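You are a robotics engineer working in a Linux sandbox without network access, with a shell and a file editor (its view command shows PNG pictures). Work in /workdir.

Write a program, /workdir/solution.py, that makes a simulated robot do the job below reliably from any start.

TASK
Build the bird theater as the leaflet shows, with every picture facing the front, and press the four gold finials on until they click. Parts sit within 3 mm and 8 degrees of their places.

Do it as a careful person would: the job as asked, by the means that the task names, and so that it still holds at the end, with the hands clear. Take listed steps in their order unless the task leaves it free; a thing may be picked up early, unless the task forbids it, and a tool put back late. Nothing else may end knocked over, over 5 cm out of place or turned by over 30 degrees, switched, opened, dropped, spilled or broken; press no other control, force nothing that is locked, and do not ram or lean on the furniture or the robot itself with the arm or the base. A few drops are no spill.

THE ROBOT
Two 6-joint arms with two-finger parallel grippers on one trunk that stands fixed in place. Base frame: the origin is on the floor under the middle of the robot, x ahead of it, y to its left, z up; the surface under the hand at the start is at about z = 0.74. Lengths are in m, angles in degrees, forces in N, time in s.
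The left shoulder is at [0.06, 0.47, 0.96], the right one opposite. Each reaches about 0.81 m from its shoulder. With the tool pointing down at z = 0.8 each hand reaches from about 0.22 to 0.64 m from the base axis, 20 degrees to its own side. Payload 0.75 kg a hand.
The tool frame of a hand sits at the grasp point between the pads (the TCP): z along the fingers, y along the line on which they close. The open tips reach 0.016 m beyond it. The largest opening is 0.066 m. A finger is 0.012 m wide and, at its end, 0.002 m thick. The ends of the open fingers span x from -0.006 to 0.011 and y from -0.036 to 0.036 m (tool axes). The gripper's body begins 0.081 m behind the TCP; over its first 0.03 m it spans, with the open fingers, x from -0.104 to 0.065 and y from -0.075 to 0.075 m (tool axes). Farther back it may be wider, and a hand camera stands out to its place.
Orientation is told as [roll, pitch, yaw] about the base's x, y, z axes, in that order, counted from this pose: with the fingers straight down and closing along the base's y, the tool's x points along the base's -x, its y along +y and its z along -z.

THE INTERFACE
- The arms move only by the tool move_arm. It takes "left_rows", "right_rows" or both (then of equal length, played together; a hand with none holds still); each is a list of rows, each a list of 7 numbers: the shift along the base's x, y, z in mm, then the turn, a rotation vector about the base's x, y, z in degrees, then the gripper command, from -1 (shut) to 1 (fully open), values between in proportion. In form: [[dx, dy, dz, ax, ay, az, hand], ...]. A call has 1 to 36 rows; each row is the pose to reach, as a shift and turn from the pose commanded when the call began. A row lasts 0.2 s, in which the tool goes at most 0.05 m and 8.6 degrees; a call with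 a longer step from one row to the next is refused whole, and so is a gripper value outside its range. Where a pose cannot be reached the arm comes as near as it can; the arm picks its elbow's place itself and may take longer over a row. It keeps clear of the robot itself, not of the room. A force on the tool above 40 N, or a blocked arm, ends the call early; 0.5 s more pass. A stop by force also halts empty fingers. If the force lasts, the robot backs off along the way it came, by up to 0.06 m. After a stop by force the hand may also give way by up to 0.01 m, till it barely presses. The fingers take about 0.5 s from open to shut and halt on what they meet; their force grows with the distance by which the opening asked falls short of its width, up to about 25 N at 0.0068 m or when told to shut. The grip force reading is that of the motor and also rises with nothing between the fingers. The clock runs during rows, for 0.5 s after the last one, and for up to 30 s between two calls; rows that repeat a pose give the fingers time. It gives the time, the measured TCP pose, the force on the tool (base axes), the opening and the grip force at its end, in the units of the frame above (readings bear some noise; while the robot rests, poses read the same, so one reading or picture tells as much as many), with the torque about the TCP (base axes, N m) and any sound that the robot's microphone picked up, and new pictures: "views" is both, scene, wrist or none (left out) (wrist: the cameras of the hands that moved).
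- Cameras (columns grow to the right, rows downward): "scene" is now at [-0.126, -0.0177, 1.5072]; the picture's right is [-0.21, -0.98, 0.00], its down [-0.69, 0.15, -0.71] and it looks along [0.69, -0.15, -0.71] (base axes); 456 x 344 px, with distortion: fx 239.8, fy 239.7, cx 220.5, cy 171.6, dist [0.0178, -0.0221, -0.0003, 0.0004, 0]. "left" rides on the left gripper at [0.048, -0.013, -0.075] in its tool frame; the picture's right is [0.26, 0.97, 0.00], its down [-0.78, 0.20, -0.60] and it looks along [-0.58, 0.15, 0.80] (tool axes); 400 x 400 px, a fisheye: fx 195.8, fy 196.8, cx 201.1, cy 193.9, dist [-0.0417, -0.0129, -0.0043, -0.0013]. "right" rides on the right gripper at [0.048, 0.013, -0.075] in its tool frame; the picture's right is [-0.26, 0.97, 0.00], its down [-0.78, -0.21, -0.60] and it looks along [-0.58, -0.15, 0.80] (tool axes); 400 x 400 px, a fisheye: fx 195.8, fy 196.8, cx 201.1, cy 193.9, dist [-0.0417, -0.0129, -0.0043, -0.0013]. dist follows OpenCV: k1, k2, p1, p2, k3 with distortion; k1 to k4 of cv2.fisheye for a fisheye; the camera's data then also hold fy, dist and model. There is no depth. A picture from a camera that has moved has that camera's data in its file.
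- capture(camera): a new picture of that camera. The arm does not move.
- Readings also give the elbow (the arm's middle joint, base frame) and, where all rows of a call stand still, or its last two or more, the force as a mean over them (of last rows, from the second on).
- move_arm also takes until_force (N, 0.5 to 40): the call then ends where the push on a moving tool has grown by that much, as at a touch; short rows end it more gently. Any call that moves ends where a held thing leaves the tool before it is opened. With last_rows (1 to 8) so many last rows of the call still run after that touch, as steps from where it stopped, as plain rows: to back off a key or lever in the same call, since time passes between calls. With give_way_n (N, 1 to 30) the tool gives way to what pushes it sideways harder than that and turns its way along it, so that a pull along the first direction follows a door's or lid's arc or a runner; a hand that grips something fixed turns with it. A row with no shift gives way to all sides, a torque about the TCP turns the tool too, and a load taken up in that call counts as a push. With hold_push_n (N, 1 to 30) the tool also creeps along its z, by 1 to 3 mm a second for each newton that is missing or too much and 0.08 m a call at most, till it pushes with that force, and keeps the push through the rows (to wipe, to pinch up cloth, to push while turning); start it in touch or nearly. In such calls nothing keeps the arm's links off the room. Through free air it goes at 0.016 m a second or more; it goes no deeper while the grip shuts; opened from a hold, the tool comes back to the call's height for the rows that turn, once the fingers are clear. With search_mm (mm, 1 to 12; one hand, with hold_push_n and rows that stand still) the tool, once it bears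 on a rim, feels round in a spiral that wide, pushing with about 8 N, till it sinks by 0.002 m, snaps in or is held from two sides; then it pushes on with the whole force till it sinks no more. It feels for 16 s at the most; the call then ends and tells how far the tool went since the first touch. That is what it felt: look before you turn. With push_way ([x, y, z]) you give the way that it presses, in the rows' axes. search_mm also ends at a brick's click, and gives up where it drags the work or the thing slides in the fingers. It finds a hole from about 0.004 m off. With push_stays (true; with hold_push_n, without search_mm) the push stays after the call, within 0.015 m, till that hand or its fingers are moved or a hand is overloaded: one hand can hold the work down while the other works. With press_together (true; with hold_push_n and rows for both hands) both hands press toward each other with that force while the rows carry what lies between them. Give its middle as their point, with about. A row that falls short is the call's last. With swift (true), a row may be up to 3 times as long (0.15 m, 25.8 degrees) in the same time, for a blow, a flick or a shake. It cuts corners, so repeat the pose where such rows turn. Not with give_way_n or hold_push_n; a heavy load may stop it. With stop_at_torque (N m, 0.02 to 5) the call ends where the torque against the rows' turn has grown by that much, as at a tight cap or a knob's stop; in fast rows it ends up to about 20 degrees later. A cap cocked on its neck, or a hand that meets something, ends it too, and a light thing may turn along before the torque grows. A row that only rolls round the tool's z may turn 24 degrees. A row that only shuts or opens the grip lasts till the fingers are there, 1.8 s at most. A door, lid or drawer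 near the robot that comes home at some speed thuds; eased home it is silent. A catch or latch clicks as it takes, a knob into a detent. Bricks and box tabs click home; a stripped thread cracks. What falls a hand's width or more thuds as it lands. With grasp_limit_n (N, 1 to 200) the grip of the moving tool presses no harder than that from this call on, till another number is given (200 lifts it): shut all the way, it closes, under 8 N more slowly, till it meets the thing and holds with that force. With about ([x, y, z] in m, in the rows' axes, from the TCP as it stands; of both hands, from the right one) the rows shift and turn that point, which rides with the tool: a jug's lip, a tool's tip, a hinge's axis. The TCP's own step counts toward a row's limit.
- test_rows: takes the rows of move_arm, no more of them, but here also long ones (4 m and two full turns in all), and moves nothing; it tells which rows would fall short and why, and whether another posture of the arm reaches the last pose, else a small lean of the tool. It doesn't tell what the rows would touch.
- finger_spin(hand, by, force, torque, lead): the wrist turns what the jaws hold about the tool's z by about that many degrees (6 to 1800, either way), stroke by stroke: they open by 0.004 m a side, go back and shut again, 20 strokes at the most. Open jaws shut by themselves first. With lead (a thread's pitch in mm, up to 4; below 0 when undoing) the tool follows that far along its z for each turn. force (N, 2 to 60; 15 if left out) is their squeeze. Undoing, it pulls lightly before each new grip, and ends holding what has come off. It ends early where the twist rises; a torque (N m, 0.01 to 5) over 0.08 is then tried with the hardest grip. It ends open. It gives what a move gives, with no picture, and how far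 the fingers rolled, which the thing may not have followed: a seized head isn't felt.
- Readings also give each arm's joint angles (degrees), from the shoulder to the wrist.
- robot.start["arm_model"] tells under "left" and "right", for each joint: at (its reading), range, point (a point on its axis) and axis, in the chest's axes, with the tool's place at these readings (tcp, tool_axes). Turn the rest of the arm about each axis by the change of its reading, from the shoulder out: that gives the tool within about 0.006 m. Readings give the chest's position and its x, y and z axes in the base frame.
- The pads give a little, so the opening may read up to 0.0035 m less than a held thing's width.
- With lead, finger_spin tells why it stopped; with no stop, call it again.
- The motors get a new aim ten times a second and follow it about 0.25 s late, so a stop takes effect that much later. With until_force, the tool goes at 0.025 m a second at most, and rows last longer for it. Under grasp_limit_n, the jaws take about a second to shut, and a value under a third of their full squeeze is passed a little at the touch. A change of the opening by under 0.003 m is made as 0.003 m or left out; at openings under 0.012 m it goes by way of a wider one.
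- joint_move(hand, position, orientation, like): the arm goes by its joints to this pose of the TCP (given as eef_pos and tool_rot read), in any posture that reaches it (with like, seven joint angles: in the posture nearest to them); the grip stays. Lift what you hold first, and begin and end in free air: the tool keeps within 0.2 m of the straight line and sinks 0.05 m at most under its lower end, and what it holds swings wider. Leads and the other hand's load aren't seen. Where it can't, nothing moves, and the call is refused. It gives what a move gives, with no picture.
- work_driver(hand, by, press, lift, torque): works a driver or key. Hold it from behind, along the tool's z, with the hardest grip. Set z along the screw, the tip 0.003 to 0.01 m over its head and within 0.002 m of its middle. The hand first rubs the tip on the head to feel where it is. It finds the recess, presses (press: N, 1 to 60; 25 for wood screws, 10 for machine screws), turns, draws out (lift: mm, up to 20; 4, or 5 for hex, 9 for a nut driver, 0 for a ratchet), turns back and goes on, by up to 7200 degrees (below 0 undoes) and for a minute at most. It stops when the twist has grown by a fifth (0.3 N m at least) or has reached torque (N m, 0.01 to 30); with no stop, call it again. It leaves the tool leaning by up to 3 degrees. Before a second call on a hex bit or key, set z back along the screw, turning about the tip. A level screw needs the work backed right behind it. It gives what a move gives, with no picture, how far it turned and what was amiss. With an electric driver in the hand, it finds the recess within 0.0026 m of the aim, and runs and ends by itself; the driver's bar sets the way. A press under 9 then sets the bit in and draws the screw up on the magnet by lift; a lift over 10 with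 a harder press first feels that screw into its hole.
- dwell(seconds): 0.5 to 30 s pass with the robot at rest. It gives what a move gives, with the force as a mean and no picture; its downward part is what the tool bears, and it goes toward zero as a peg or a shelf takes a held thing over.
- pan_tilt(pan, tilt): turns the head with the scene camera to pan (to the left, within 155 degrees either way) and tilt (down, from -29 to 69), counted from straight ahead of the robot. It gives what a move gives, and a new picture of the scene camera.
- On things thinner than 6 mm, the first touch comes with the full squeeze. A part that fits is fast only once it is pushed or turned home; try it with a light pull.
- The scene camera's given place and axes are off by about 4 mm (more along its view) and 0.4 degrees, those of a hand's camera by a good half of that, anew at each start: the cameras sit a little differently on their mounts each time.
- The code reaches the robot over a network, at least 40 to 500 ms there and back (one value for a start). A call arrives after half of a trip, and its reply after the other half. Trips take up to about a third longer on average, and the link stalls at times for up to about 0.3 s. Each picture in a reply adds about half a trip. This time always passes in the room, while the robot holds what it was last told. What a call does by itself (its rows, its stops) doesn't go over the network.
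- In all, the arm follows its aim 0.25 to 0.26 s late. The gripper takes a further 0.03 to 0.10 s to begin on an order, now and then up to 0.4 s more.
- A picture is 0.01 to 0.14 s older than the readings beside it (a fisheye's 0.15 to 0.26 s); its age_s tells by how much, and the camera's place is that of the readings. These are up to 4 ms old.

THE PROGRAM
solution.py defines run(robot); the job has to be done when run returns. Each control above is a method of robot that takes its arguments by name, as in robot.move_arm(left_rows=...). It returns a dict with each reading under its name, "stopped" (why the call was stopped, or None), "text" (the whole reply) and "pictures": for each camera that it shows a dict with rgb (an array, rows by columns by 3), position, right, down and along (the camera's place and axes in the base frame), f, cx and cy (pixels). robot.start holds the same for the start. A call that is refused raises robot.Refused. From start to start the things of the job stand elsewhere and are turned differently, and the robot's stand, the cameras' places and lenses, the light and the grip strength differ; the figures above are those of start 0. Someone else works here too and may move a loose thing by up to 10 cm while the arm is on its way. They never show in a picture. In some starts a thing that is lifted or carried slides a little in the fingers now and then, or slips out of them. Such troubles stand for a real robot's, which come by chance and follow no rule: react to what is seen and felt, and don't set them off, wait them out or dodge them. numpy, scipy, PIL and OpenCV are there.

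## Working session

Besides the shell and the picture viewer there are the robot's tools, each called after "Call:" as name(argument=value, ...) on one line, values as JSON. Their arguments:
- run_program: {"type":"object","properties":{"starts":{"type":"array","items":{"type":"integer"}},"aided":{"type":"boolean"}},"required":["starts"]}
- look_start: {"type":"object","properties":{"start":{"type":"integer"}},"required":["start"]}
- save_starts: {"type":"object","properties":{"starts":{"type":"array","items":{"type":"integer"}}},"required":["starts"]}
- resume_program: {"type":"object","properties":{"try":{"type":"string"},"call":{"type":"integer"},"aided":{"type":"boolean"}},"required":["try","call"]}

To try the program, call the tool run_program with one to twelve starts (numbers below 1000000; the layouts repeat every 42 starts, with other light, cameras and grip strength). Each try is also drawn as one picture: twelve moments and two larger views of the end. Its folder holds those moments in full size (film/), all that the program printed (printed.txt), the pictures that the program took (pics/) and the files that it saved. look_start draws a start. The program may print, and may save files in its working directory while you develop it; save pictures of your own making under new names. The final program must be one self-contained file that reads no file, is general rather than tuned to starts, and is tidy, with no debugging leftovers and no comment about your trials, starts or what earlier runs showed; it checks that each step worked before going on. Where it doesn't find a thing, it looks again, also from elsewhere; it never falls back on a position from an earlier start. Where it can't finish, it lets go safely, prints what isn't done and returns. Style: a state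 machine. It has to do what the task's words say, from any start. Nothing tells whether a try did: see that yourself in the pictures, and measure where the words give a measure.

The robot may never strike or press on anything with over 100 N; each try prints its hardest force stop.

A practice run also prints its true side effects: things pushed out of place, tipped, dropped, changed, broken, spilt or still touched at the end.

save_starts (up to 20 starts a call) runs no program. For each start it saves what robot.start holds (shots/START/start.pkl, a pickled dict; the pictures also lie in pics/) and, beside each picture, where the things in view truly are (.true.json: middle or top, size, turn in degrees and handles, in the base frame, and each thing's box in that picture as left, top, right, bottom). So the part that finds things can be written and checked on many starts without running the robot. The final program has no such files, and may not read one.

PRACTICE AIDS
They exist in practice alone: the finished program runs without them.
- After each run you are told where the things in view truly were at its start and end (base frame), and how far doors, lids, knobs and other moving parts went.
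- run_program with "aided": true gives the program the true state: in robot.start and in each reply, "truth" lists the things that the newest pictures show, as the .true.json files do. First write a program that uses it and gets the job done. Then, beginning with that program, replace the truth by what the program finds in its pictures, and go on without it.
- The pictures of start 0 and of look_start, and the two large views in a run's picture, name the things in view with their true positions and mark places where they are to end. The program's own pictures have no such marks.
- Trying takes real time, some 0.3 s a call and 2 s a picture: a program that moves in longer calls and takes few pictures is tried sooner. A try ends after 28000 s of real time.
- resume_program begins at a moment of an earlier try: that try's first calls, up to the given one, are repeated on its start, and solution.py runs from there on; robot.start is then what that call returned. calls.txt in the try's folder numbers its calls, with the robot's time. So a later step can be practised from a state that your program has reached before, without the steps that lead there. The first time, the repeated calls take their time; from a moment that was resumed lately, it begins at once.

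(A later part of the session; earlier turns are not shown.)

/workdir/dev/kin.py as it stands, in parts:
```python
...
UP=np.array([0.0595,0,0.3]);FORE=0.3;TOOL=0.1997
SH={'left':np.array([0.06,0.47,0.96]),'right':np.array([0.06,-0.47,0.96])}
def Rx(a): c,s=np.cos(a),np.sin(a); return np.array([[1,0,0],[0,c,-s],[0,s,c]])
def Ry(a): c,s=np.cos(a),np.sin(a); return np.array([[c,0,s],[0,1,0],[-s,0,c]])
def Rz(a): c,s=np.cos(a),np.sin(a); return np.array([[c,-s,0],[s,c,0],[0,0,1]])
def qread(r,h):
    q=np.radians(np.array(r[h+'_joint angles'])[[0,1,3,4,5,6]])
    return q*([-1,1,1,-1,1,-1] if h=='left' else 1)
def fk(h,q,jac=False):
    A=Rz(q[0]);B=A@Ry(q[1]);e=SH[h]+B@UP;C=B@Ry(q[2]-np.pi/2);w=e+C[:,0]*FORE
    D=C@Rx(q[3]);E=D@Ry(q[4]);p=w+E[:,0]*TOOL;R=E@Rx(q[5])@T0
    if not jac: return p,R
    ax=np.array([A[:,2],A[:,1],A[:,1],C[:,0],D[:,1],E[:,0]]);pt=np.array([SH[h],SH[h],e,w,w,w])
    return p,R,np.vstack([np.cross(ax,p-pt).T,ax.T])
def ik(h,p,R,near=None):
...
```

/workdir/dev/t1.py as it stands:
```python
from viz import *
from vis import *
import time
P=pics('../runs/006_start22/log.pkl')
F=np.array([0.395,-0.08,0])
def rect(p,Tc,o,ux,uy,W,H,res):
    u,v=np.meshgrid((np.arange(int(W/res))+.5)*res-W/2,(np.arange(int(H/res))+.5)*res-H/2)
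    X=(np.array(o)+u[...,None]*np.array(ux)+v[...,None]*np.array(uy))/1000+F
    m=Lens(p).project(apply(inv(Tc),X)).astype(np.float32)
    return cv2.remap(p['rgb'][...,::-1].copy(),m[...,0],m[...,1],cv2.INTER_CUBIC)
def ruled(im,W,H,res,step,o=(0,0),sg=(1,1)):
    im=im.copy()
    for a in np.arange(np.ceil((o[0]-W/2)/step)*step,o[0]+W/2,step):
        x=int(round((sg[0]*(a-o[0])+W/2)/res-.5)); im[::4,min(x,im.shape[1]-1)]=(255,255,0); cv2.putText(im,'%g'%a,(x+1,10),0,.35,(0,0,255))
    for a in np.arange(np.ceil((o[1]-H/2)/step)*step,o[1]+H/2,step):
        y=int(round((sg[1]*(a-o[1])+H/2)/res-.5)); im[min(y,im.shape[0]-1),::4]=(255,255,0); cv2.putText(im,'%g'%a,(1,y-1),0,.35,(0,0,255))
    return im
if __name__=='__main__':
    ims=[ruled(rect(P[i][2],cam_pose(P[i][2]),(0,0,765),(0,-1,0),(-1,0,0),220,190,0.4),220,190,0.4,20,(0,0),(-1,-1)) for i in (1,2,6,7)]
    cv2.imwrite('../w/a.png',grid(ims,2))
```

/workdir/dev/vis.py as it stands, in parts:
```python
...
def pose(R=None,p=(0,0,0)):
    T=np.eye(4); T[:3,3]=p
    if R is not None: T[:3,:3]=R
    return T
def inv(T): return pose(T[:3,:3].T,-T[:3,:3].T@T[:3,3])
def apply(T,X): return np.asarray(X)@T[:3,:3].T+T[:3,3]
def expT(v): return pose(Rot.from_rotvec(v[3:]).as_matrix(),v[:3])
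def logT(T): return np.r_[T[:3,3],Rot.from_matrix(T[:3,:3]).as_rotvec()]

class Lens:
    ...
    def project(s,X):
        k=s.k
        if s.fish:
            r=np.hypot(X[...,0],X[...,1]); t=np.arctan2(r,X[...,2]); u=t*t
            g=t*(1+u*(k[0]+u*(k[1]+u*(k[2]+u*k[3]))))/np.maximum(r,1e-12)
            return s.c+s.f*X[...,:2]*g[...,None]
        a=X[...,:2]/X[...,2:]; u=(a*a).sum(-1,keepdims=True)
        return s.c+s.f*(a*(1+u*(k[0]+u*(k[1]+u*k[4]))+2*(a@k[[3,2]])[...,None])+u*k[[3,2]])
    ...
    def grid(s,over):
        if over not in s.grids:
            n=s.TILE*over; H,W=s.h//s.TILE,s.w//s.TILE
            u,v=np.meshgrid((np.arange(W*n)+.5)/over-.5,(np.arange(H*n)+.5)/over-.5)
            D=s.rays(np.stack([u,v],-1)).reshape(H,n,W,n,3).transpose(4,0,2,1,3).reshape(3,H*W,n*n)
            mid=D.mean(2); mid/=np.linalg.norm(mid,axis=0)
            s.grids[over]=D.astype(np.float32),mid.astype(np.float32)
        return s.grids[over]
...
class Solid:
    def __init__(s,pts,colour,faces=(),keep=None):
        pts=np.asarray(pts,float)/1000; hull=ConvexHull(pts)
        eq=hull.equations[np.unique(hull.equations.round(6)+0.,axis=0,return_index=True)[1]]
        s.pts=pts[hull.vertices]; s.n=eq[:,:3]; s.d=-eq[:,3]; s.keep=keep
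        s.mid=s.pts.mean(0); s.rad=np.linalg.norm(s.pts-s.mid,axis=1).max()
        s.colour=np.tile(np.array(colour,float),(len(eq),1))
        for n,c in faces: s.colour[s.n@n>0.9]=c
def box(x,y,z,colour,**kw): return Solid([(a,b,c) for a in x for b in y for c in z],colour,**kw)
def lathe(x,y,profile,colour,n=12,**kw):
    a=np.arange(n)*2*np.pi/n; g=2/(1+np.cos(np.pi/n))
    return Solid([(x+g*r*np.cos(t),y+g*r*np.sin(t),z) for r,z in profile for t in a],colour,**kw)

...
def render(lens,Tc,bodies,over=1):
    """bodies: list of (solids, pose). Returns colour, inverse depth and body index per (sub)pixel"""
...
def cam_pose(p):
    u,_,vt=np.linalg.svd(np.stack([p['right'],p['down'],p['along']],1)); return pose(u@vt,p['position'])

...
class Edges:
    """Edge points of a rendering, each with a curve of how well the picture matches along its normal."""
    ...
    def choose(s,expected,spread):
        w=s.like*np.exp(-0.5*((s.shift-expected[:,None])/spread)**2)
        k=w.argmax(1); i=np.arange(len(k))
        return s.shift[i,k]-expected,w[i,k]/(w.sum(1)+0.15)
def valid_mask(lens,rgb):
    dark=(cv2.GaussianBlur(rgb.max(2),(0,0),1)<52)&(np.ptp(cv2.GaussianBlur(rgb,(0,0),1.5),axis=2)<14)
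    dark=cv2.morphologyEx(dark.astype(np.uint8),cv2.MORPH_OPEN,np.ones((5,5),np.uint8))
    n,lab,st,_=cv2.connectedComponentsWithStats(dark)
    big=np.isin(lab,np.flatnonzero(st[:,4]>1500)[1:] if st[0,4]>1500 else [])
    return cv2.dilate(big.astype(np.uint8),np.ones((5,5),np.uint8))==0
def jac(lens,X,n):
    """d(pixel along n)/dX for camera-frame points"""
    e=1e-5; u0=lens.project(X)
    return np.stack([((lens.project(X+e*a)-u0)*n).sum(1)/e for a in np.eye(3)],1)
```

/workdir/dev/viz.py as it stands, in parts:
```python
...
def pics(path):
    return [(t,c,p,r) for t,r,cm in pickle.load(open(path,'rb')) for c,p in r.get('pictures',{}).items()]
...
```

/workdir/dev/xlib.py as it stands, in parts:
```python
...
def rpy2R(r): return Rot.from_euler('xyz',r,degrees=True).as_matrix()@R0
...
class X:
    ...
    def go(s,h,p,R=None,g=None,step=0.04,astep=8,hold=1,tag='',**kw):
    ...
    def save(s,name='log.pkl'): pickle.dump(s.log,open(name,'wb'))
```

View /workdir/w/a.png

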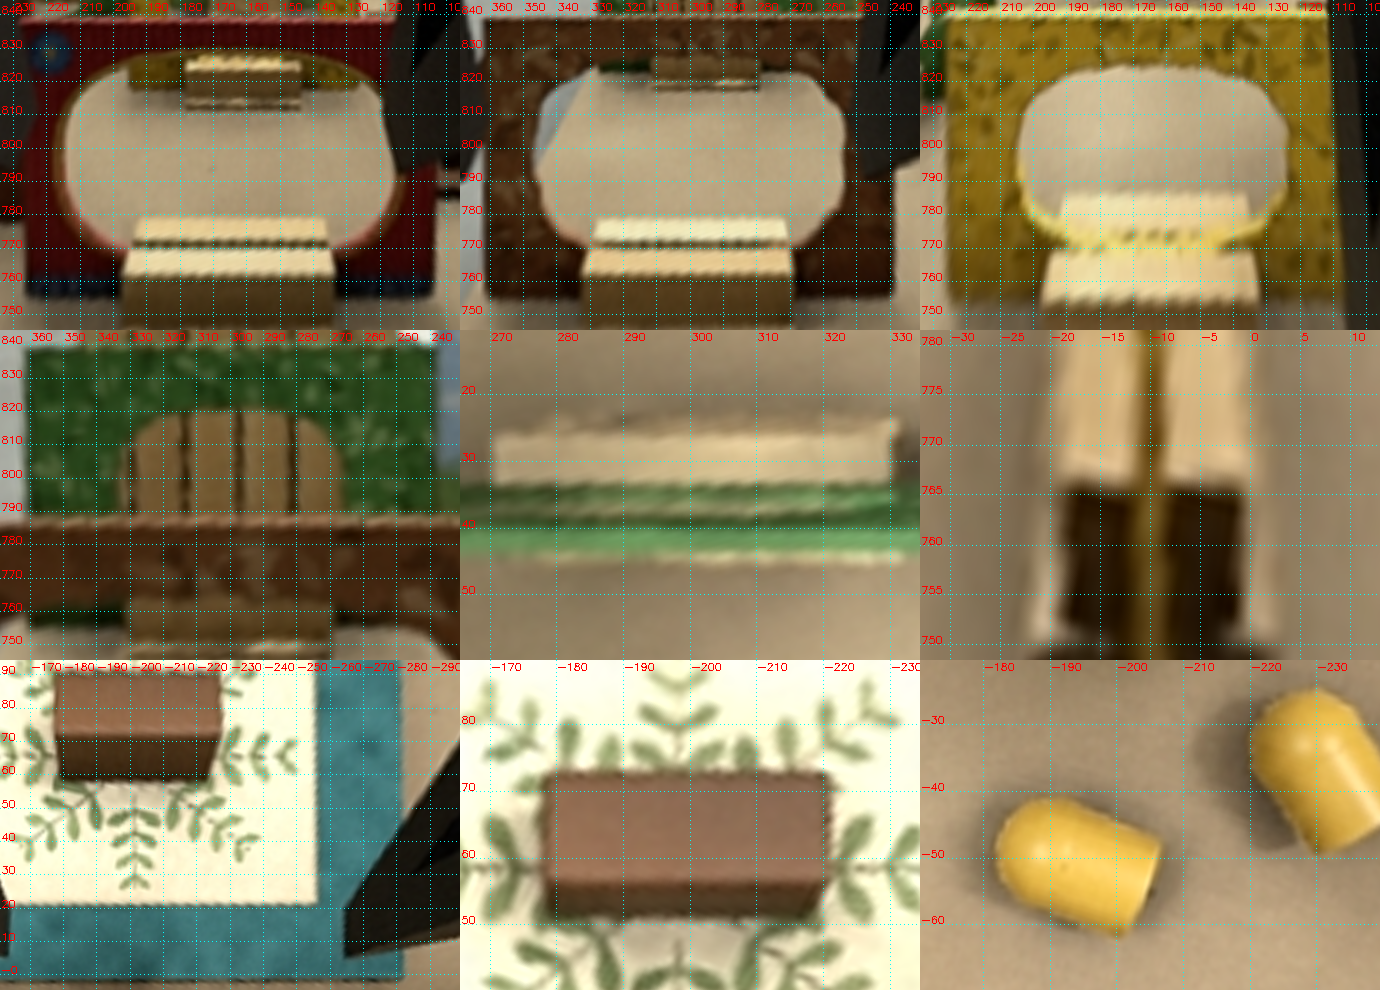

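```bash
cd /workdir/dev; cat > kit1.py <<'E'
from vis import *
TAN=(190,165,128);PINE=(245,208,145);WALNUT=(165,118,92);BLACK=(30,18,12)
G0=dict(bx=150,by=370,tz=740,rx=12.5,ry=85,rz=766,rcx=-110,rcy=-195,sx=9.7,sy=30,sz=767,sbx=12.5,sbz=754,gap=1,bt=6,blx=30,bly=30,bz=758,
 fx=68,fy=82,fz=765,px=55,py=66,pr=3,pz=865,slx=2.1,sly=8.5,dot=13.5,dr=3.7,s1x=10.5,s1y=-12,s2x=-10.5,s2y=26,s3x=-31.5,s3y=-30,
 wl=63,wo=7.1,wi=8.9,wg=3.9,wh=86,wp=21,wgw=1.6,wf=3.65,whx=55,whr=3.6,cw=62,ch=85,ct=1,
 ox=66,oy=80,oz=3,oix=44,oiy=56,hx=8,hy=22,hz=22,ohx=55,ohy=66,ohr=3.6)
class D(dict): __getattr__=dict.__getitem__
STANDS=[(95,165),(35,300),(-10,165),(-90,300),(-115,165)]
def board(g):
    S=[box((-g.bx,g.bx),(-g.by,g.by),(g.tz,750),(140,110,70),faces=[((0,0,1),TAN)])]
    S.append(box((g.rcx-g.rx,g.rcx+g.rx),(g.rcy-g.ry,g.rcy+g.ry),(750,g.rz),(170,135,75),faces=[((0,0,1),(250,215,155))]))
    for x,y in STANDS:
        S.append(box((x-g.sx,x+g.sx),(y-g.sy,y+g.sy),(750,g.sz),(150,120,65),faces=[((0,0,1),(235,205,155))]))
        S.append(box((x-g.sbx,x+g.sbx),(y-g.sy,y+g.sy),(750,g.sbz),(150,120,65),faces=[((0,0,1),(200,175,130))]))
    X,Y=68+g.gap,82+g.gap
    for a in (-1,1):
        for b in (-1,1):
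            S+=[box(x,y,(750,g.bz),(90,55,40),faces=[((0,0,1),(140,105,88))]) for x,y in [((a*X,a*(X+g.bt)),(b*(Y+g.bt-g.bly),b*Y)),((a*(X+g.bt-g.blx),a*(X+g.bt)),(b*Y,b*(Y+g.bt)))]]
    return S
def floor(g):
    S=[box((-g.fx,g.fx),(-g.fy,g.fy),(750,g.fz),(90,55,40),faces=[((0,0,1),WALNUT)])]
    for a in (-1,1):
        for b in (-1,1): S.append(lathe(a*g.px,b*g.py,[(g.pr,g.fz),(g.pr,g.pz-4),(1,g.pz)],(235,190,120)))
    for x,y,c in [(g.s1x,g.s1y,(255,150,75)),(g.s2x,g.s2y,(180,135,225)),(g.s3x,g.s3y,(135,185,90))]:
        S.append(box((x-g.slx,x+g.slx),(y-g.sly,y+g.sly),(g.fz-1,g.fz+.02),BLACK))
        for d in (-g.dot,g.dot): S.append(lathe(x,y+d,[(g.dr,g.fz-1),(g.dr,g.fz+.05)],c))
    return S
def wall(g):
    c=dict(colour=(205,165,100),faces=[((0,0,1),(255,222,165))])
    S=[box((-g.wl,g.wl),(-g.wo,g.wg),(0,g.wh),**c)]
    gr=np.arange(-2,3)*g.wp
    for i in range(6):
        lo=lambda w:-g.wl if i==0 else gr[i-1]+w
        hi=lambda w:g.wl if i==5 else gr[i]-w
        S.append(Solid([(f(w),y,z) for f in (lo,hi) for y in (g.wg,g.wi) for w,z in [(g.wgw,0),(g.wgw,g.wh-7),(g.wf,g.wh)]],**c))
    for x in gr: S.append(box((x-g.wgw,x+g.wgw),(g.wg,g.wi-1),(0,g.wh-7),(50,32,12)))
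    for x in (-g.whx,g.whx): S.append(lathe(x,0,[(g.whr,g.wh-1),(g.whr,g.wh+.02)],(60,42,18)))
    return S
CARDS={'sky':((165,200,245),None),'green':((70,125,60),(34,23)),'yellow':((185,150,35),(40,26)),'brown':((115,65,35),(46.5,27.5)),'red':((125,25,32),(49.5,31))}
def card(g,name):
    c,w=CARDS[name]
    keep=None if w is None else (lambda X:(abs(X[:,1])/w[0])**2.6+(abs(X[:,2]-43)/w[1])**2.6>1)
    return [box((-g.ct,g.ct),(-g.cw,g.cw),(0,g.ch),c,faces=[((1,0,0),(200,188,165)),((0,0,1),np.minimum(np.array(c)*1.3+20,255))],keep=keep)]
def roof(g):
    return [box((-g.ox,g.ox),(-g.oy,g.oy),(0,g.oz),(30,60,65),faces=[((0,0,1),(60,125,135))]),box((-g.oix,g.oix),(-g.oiy,g.oiy),(1,g.oz+.02),(250,245,215)),box((-g.hx,g.hx),(-g.hy,g.hy),(g.oz,g.hz),(110,70,45),faces=[((0,0,1),(150,105,80))])]+[lathe(a*g.ohx,b*g.ohy,[(g.ohr,1),(g.ohr,g.oz+.02)],(100,85,65)) for a in(-1,1) for b in (-1,1)]
def table(): return [box((-230,500),(-700,900),(720,735),(165,170,168))]
def scene(F,G):
    g=D(G)
    def at(x,y,z,yaw=0): return pose(Rot.from_euler('z',yaw,degrees=True).as_matrix(),F+np.array([x,y,z])/1000)
    B={'table':(table(),at(0,0,0)),'board':(board(g),at(0,0,0)),'floor':(floor(g),at(0,0,0)),'wallR':(wall(g),at(-70,-335,750)),'wallL':(wall(g),at(122,300,750,90)),'roof':(roof(g),at(65,-200,750))}
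    for n,(x,y) in zip(CARDS,STANDS): B[n]=(card(g,n),at(x,y,754))
    B['red']=(B['red'][0],B['red'][1]@expT(np.array([0,0,0,0,-np.radians(1.6),0])))
    return B
E
sed -i 's/s.pts=pts\[hull.vertices\];/s.raw=pts; s.pts=pts[hull.vertices];/' vis.py
cat > t5.py <<'E'
from t1 import *
from kit1 import *
TC=pickle.load(open('../w/tc6.pkl','rb')); G=dict(G0)
free=[k for k in G if k not in ('by','ct')]
LS=[Lens(P[0][2]),Lens(P[-1][2])]
extra=[('wallR',0),('wallR',1),('wallL',0),('wallL',1),('red',4),('floor',0),('floor',1),('sky',2),('green',2),('yellow',2),('brown',2),('red',2)];ex=np.zeros(len(extra))
def build(G,ex):
    B=scene(F,G)
    for (n,k),v in zip(extra,ex): B[n]=(B[n][0],B[n][1]@expT(np.eye(6)[k]*v*(.001 if k<3 else .01)))
    return [([s],T) for S,T in B.values() for s in S]
for it in range(4):
    B=build(G,ex); W0=[apply(T,S[0].raw) for S,T in B]; A=[]
    n=len(free)+len(extra)
    for j in range(n):
        G2=dict(G);e2=ex.copy()
        if j<len(free): G2[free[j]]+=.1
        else: e2[j-len(free)]+=.1
        A.append([np.linalg.lstsq(np.c_[w-w.mean(0),np.ones(len(w))],(apply(T,S[0].raw)-w)/.1,rcond=None)[0] for w,(S,T) in zip(W0,build(G2,e2))])
    A=np.array(A); mid=np.array([w.mean(0) for w in W0]); H=np.eye(n)/3**2; b=np.zeros(n); keep=[];sc=[]
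    for i,(t,c,p,r) in enumerate(P):
        L=LS[c=='left']; rgb=p['rgb'].astype(np.float32); Tc=TC[i]
        E=Edges(L,rgb,valid_mask(L,rgb),render(L,Tc,B,2),6 if it<2 else 4,.6)
        d,w=E.choose(np.zeros(len(E.n)),[2,1.5,1,.8][it]); w=w*E.power*(E.body>0); sc.append(w.sum()/E.power.sum())
        g=jac(L,E.X,E.n); J=-np.hstack([g,np.cross(E.X,g)])
        Xw=np.c_[apply(Tc,E.X)-mid[E.body],np.ones(len(d))]
        Jp=np.einsum('nk,jnkc,nc->nj',Xw,A[:,E.body],g@Tc[:3,:3].T)
        Hc=np.linalg.inv(J.T@(J*w[:,None])); X=J.T@(Jp*w[:,None]); bc=J.T@(w*d)
        H+=Jp.T@(Jp*w[:,None])-X.T@Hc@X; b+=Jp.T@(w*d)-X.T@Hc@bc; keep.append((Hc,X,bc))
    dx=np.linalg.solve(H,b)
    for j,k in enumerate(free): G[k]+=dx[j]
    ex+=dx[len(free):]
    for i,(Hc,X,bc) in enumerate(keep): TC[i]=TC[i]@expT(Hc@(bc-X@dx))
    print(it,np.mean(sc),np.abs(dx).max())
print({k:round(float(v),2) for k,v in G.items()});print(extra,ex.round(2))
pickle.dump(TC,open('../w/tc6.pkl','wb'))
E
python3 t5.py
```

```text
0 0.6075032217621671 2.713585387280332
1 0.615178465661381 0.5606759881046117
2 0.605038299541342 0.2991145487116627
3 0.5968196918165334 0.2045678936827696
{'bx': 150.08, 'by': 370.0, 'tz': 738.81, 'rx': 13.14, 'ry': 85.17, 'rz': 763.66, 'rcx': -109.89, 'rcy': -195.06, 'sx': 8.97, 'sy': 30.14, 'sz': 769.89, 'sbx': 11.66, 'sbz': 754.09, 'gap': 0.58, 'bt': 8.08, 'blx': 32.16, 'bly': 32.23, 'bz': 756.03, 'fx': 68.1, 'fy': 82.31, 'fz': 764.2, 'px': 54.98, 'py': 66.84, 'pr': 2.84, 'pz': 866.43, 'slx': 1.85, 'sly': 8.58, 'dot': 13.55, 'dr': 3.64, 's1x': 10.79, 's1y': -12.02, 's2x': -10.44, 's2y': 26.02, 's3x': -31.57, 's3y': -30.05, 'wl': 62.64, 'wo': 7.18, 'wi': 9.25, 'wg': 4.08, 'wh': 86.45, 'wp': 21.02, 'wgw': 1.52, 'wf': 3.04, 'whx': 54.86, 'whr': 3.52, 'cw': 61.99, 'ch': 84.94, 'ct':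 1.0, 'ox': 65.63, 'oy': 79.74, 'oz': 4.23, 'oix': 43.93, 'oiy': 53.95, 'hx': 8.53, 'hy': 21.85, 'hz': 21.46, 'ohx': 54.99, 'ohy': 67.03, 'ohr': 3.93}
[('wallR', 0), ('wallR', 1), ('wallL', 0), ('wallL', 1), ('red', 4), ('floor', 0), ('floor', 1), ('sky', 2), ('green', 2), ('yellow', 2), ('brown', 2), ('red', 2)] [-0.1  -0.12  0.01 -0.1  -0.22 -0.04  0.    1.17  0.47  0.52  0.29  0.55]
```

```bash
cd /workdir
cd dev; cat > t6.py <<'E'
from t1 import *
from kin import *
from xlib import rpy2R
from scipy.optimize import least_squares
TC=pickle.load(open('../w/tc6.pkl','rb'))
def grav(h,q):
    A=Rz(q[0]);B=A@Ry(q[1]);e=SH[h]+B@UP;C=B@Ry(q[2]-np.pi/2);w=e+C[:,0]*FORE
    Dd=C@Rx(q[3]);E=Dd@Ry(q[4]);p=w+E[:,0]*TOOL
    ax=np.array([A[:,2],A[:,1],A[:,1],C[:,0],Dd[:,1],E[:,0]]);pt=np.array([SH[h],SH[h],e,w,w,w])
    M=[(0.8,(SH[h]+e)/2,2),(0.75,(e+w)/2,3),(0.9,w+(p-w)*.4,6)]
    t=np.zeros(6)
    for m,c,k in M: t[:k]+=(np.cross(c-pt,[0,0,-9.81*m])*ax).sum(1)[:k]
    return t
def data(P,TC,h):
    D=[]
    for i,(t,c,p,r) in enumerate(P):
        if c!=h or TC[i] is None: continue
        Th=pose(rpy2R(r[h+'_tool_rot']),r[h+'_eef_pos']); q=ik(h,Th[:3,3],Th[:3,:3],qread(r,h))
        D.append((q,inv(Th)@cam_pose(p),TC[i],grav(h,q)))
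    return D
def study(D,h,show=True):
    for name,mask in [('off+mount',[1]*12+[0]*12),('+sag',[1]*18+[0]*6),('+sag+base',[1]*24)]:
        mask=np.array(mask);sd=np.r_[[.05]*6,[.003]*3,[.005]*3,[.02]*6,[.003]*3,[.005]*3]
        def res(x):
            x=x*mask*sd;o=[]
            for q,M,Tc,g in D:
                p,R=fk(h,q+x[:6]+x[12:18]*g); e=logT(inv(Tc)@expT(x[18:])@pose(R,p)@M@expT(x[6:12])); o.append(np.r_[e[:3]*1000,np.degrees(e[3:])*4])
            return np.array(o)
        s=least_squares(lambda x:np.r_[res(x).ravel()/.5,x],np.zeros(24)); x=s.x*mask*sd; R=res(s.x)
        print(h,name,'rms mm',R[:,:3].std(0).round(2),'deg',(R[:,3:].std(0)/4).round(2))
        print('   off',np.degrees(x[:6]).round(2),'mount',(x[6:9]*1000).round(1),np.degrees(x[9:12]).round(2),'sag',np.degrees(x[12:18]).round(2),'base',(x[18:21]*1000).round(1),np.degrees(x[21:]).round(2))
if __name__=='__main__':
  for h in ('right','left'):
    D=data(P,TC,h); print(np.mean([d[1] for d in D],0).round(4)); study(D,h)
E
python3 t6.py
```

```text
[[-0.2562 -0.7765 -0.5756  0.0474]
 [ 0.9666 -0.2057 -0.1528  0.0125]
 [ 0.0003 -0.5956  0.8033 -0.0735]
 [ 0.      0.      0.      1.    ]]
right off+mount rms mm [0.77 0.58 0.66] deg [0.11 0.1  0.08]
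   off [ 0.52  0.42 -0.67 -1.95  1.32  2.84] mount [-0.9  3.8  2.8] [-0.12 -0.18 -0.03] sag [0. 0. 0. 0. 0. 0.] base [0. 0. 0.] [0. 0. 0.]
right +sag rms mm [0.53 0.55 0.66] deg [0.11 0.1  0.07]
   off [ 0.53  0.25 -0.07 -2.    1.43  2.89] mount [-0.8  3.3  3.2] [-0.08 -0.14 -0.03] sag [ 0.    0.03 -0.22  0.11 -0.65  0.  ] base [0. 0. 0.] [0. 0. 0.]
right +sag+base rms mm [0.37 0.3  0.32] deg [0.06 0.07 0.04]
   off [ 0.18  0.24 -0.14 -1.85  1.17  2.81] mount [-1.1  3.4  2.6] [-0.08 -0.09 -0.02] sag [ 0.    0.01 -0.02  0.47 -0.19  0.  ] base [ 4.   1.  -0.5] [-0.03 -0.27  0.31]
[[ 0.256  -0.7767 -0.5755  0.0476]
 [ 0.9667  0.2061  0.152  -0.0126]
 [ 0.0006 -0.5953  0.8035 -0.0759]
 [ 0.      0.      0.      1.    ]]
left off+mount rms mm [1.22 0.57 0.83] deg [0.13 0.17 0.06]
   off [ 0.28 -0.15  0.29 -1.59 -1.08  2.1 ] mount [-0.1 -0.5  0.8] [-0.17  0.04  0.05] sag [0. 0. 0. 0. 0. 0.] base [0. 0. 0.] [0. 0. 0.]
left +sag rms mm [0.96 0.66 0.76] deg [0.14 0.15 0.07]
   off [ 0.28  0.08 -1.18 -1.63 -1.29  2.13] mount [-0.1  0.   0.4] [-0.19  0.07  0.07] sag [ 0.   -0.03  0.48  0.34 -2.15  0.  ] base [0. 0. 0.] [0. 0. 0.]
left +sag+base rms mm [0.27 0.25 0.22] deg [0.08 0.06 0.04]
   off [ 0.62  0.55 -0.67 -1.65 -0.82  2.49] mount [0.1 1.3 1.6] [0.02 0.05 0.07] sag [-0.   -0.    0.04  0.24 -0.35 -0.  ] base [-0.3 -1.6 -0.4] [-0.14 -0.32  0.01]
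```

```bash
cd /workdir
cd dev; cat > e5.py <<'E'
def run(robot):
    sys.stdout=open('out.txt','w')
    x=X(robot)
    x.go('left',[0.33,0.25,1.02],rpy2R([0,0,0]))
    x.go('right',[0.33,-0.2,1.0],rpy2R([0,0,0]))
    for g in (1,0.5,0,-0.5,-0.8,-1):
        x.go('right',[0.33,-0.2,1.0],g=g,hold=4,views='wrist',tag='own')
    x.go('left',[0.36,0.08,1.0],rpy2R([0,-45,-90]),hold=3,views='wrist',tag='l')
    for yaw,g in ((0,1),(45,1),(90,1),(90,-1),(-45,1),(-90,1),(0,-1)):
        x.go('right',[0.36,-0.11,0.96],rpy2R([0,0,yaw]),g=g,hold=4)
        x.go('left',[0.36,0.08,1.0],hold=1,views='wrist',tag='other')
    x.save()
E
cd ..; cat dev/xlib.py dev/kin.py dev/e5.py > solution.py
```

```text
(no output)
```

Call:
run_program(starts=[15], aided=true)

```text
start 15: the program ran to its end; ended at 45 s after 23 calls; force stops 0; side effects: none; picture: runs/010_start15/film.png
truly, at the start (base frame, m): grooved wall middle [0.566, 0.37, 0.793], turned -180.0 degrees; grooved wall middle [0.375, -0.264, 0.793], turned 90.0 degrees; sky card middle [0.54, 0.235, 0.796], turned -90.0 degrees; green hedge card middle [0.48, 0.37, 0.796], turned -90.0 degrees; yellow leaf card middle [0.435, 0.235, 0.796], turned -90.0 degrees; brown leaf card middle [0.355, 0.37, 0.796], turned -90.0 degrees; red curtain card middle [0.329, 0.235, 0.797], turned -90.0 degrees; robin cutout middle [0.335, -0.064, 0.785], turned -90.0 degrees; purple flower cutout middle [0.335, -0.125, 0.78], turned -90.0 degrees; fern cutout middle [0.335, -0.185, 0.778], turned -90.0 degrees; theater roof middle [0.533, -0.222, 0.761], turned 94.0 degrees; gold finial middle [0.377, -0.038, 0.758], turned -102.0 degrees; gold finial middle [0.397, -0.103, 0.761], turned -90.0 degrees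; gold finial middle [0.379, -0.156, 0.758], turned 108.0 degrees; gold finial middle [0.393, -0.218, 0.758], turned -21.0 degrees; theater floor middle [0.445, 0.07, 0.807], turned -90.0 degrees
truly, at the end (base frame, m): grooved wall middle [0.566, 0.37, 0.793], turned -180.0 degrees; grooved wall middle [0.375, -0.264, 0.793], turned 90.0 degrees; sky card middle [0.54, 0.235, 0.796], turned -90.0 degrees; green hedge card middle [0.48, 0.37, 0.796], turned -90.0 degrees; yellow leaf card middle [0.435, 0.235, 0.796], turned -90.0 degrees; brown leaf card middle [0.355, 0.37, 0.796], turned -90.0 degrees; red curtain card middle [0.329, 0.235, 0.797], turned -90.0 degrees; robin cutout middle [0.335, -0.064, 0.785], turned -90.0 degrees; purple flower cutout middle [0.335, -0.125, 0.78], turned -90.0 degrees; fern cutout middle [0.335, -0.185, 0.778], turned -90.0 degrees; theater roof middle [0.533, -0.222, 0.761], turned 94.0 degrees; gold finial middle [0.377, -0.038, 0.758], turned -102.0 degrees; gold finial middle [0.397, -0.103, 0.761], turned -90.0 degrees; gold finial middle [0.379, -0.156, 0.758], turned 108.0 degrees; gold finial middle [0.393, -0.218, 0.758], turned -21.0 degrees; theater floor middle [0.445, 0.07, 0.807], turned -90.0 degrees
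```

```bash
cd /workdir/dev; cat > t7.py <<'E'
from viz import *
from vis import *
from xlib import rpy2R
import glob
P=pics(sorted(glob.glob('../runs/*_start15/log.pkl'))[-1])
from t1 import ruled
ims=[]
for i,ax in [(7,0),(9,1),(10,1),(13,0)]:
    t,c,p,r=P[i]; Th=pose(rpy2R(r['right_tool_rot']),r['right_eef_pos']); W,H,res=260,260,.4
    u,v=np.meshgrid((np.arange(int(W/res))+.5)*res-W/2,(np.arange(int(H/res))+.5)*res-H/2)
    X=np.zeros(u.shape+(3,));X[...,ax]=u;X[...,2]=v-100
    m=Lens(p).project(apply(inv(cam_pose(p))@Th,X/1000)).astype(np.float32)
    im=cv2.remap((255*(p['rgb'][...,::-1]/255.)**.55).astype(np.uint8),m[...,0],m[...,1],cv2.INTER_CUBIC)
    ims.append(ruled(im,W,H,res,20,(0,-100)))
cv2.imwrite('../w/a.png',grid(ims,2))
E
python3 t7.py
```

```text
(no output)
```

View /workdir/w/a.png

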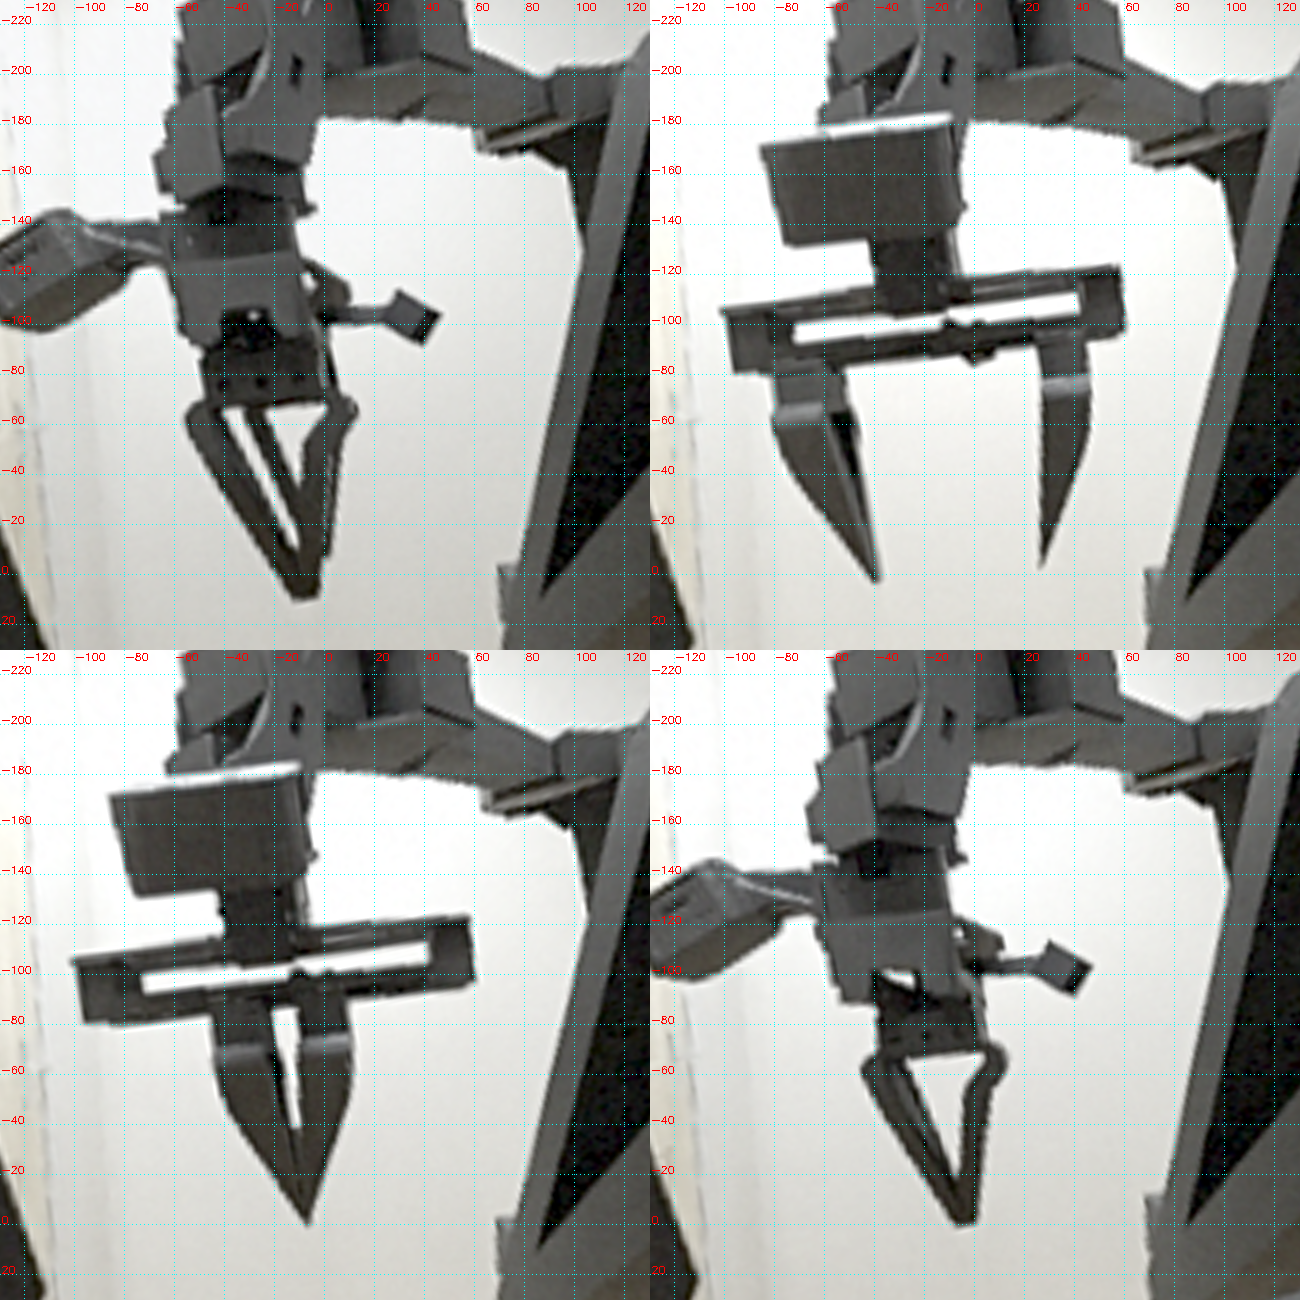

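```bash
cd /workdir
cd dev; python3 -c "
from viz import *
P=pics('../runs/010_start15/log.pkl')
from t1 import ruled
print([p[3]['right_opening'] for p in P[:6]])
ims=[]
for i in (0,2,5):
    im=(255*(P[i][2]['rgb'][110:310,110:310,::-1]/255.)**.5).astype(np.uint8)
    ims.append(ruled(cv2.resize(im,None,fx=3,fy=3,interpolation=cv2.INTER_CUBIC),200,200,1/3,20,(209.5,209.5)))
cv2.imwrite('../w/a.png',grid(ims,3))
"
```

```text
[0.066, 0.05, 0.033, 0.0159, 0.006, 0.0]
```

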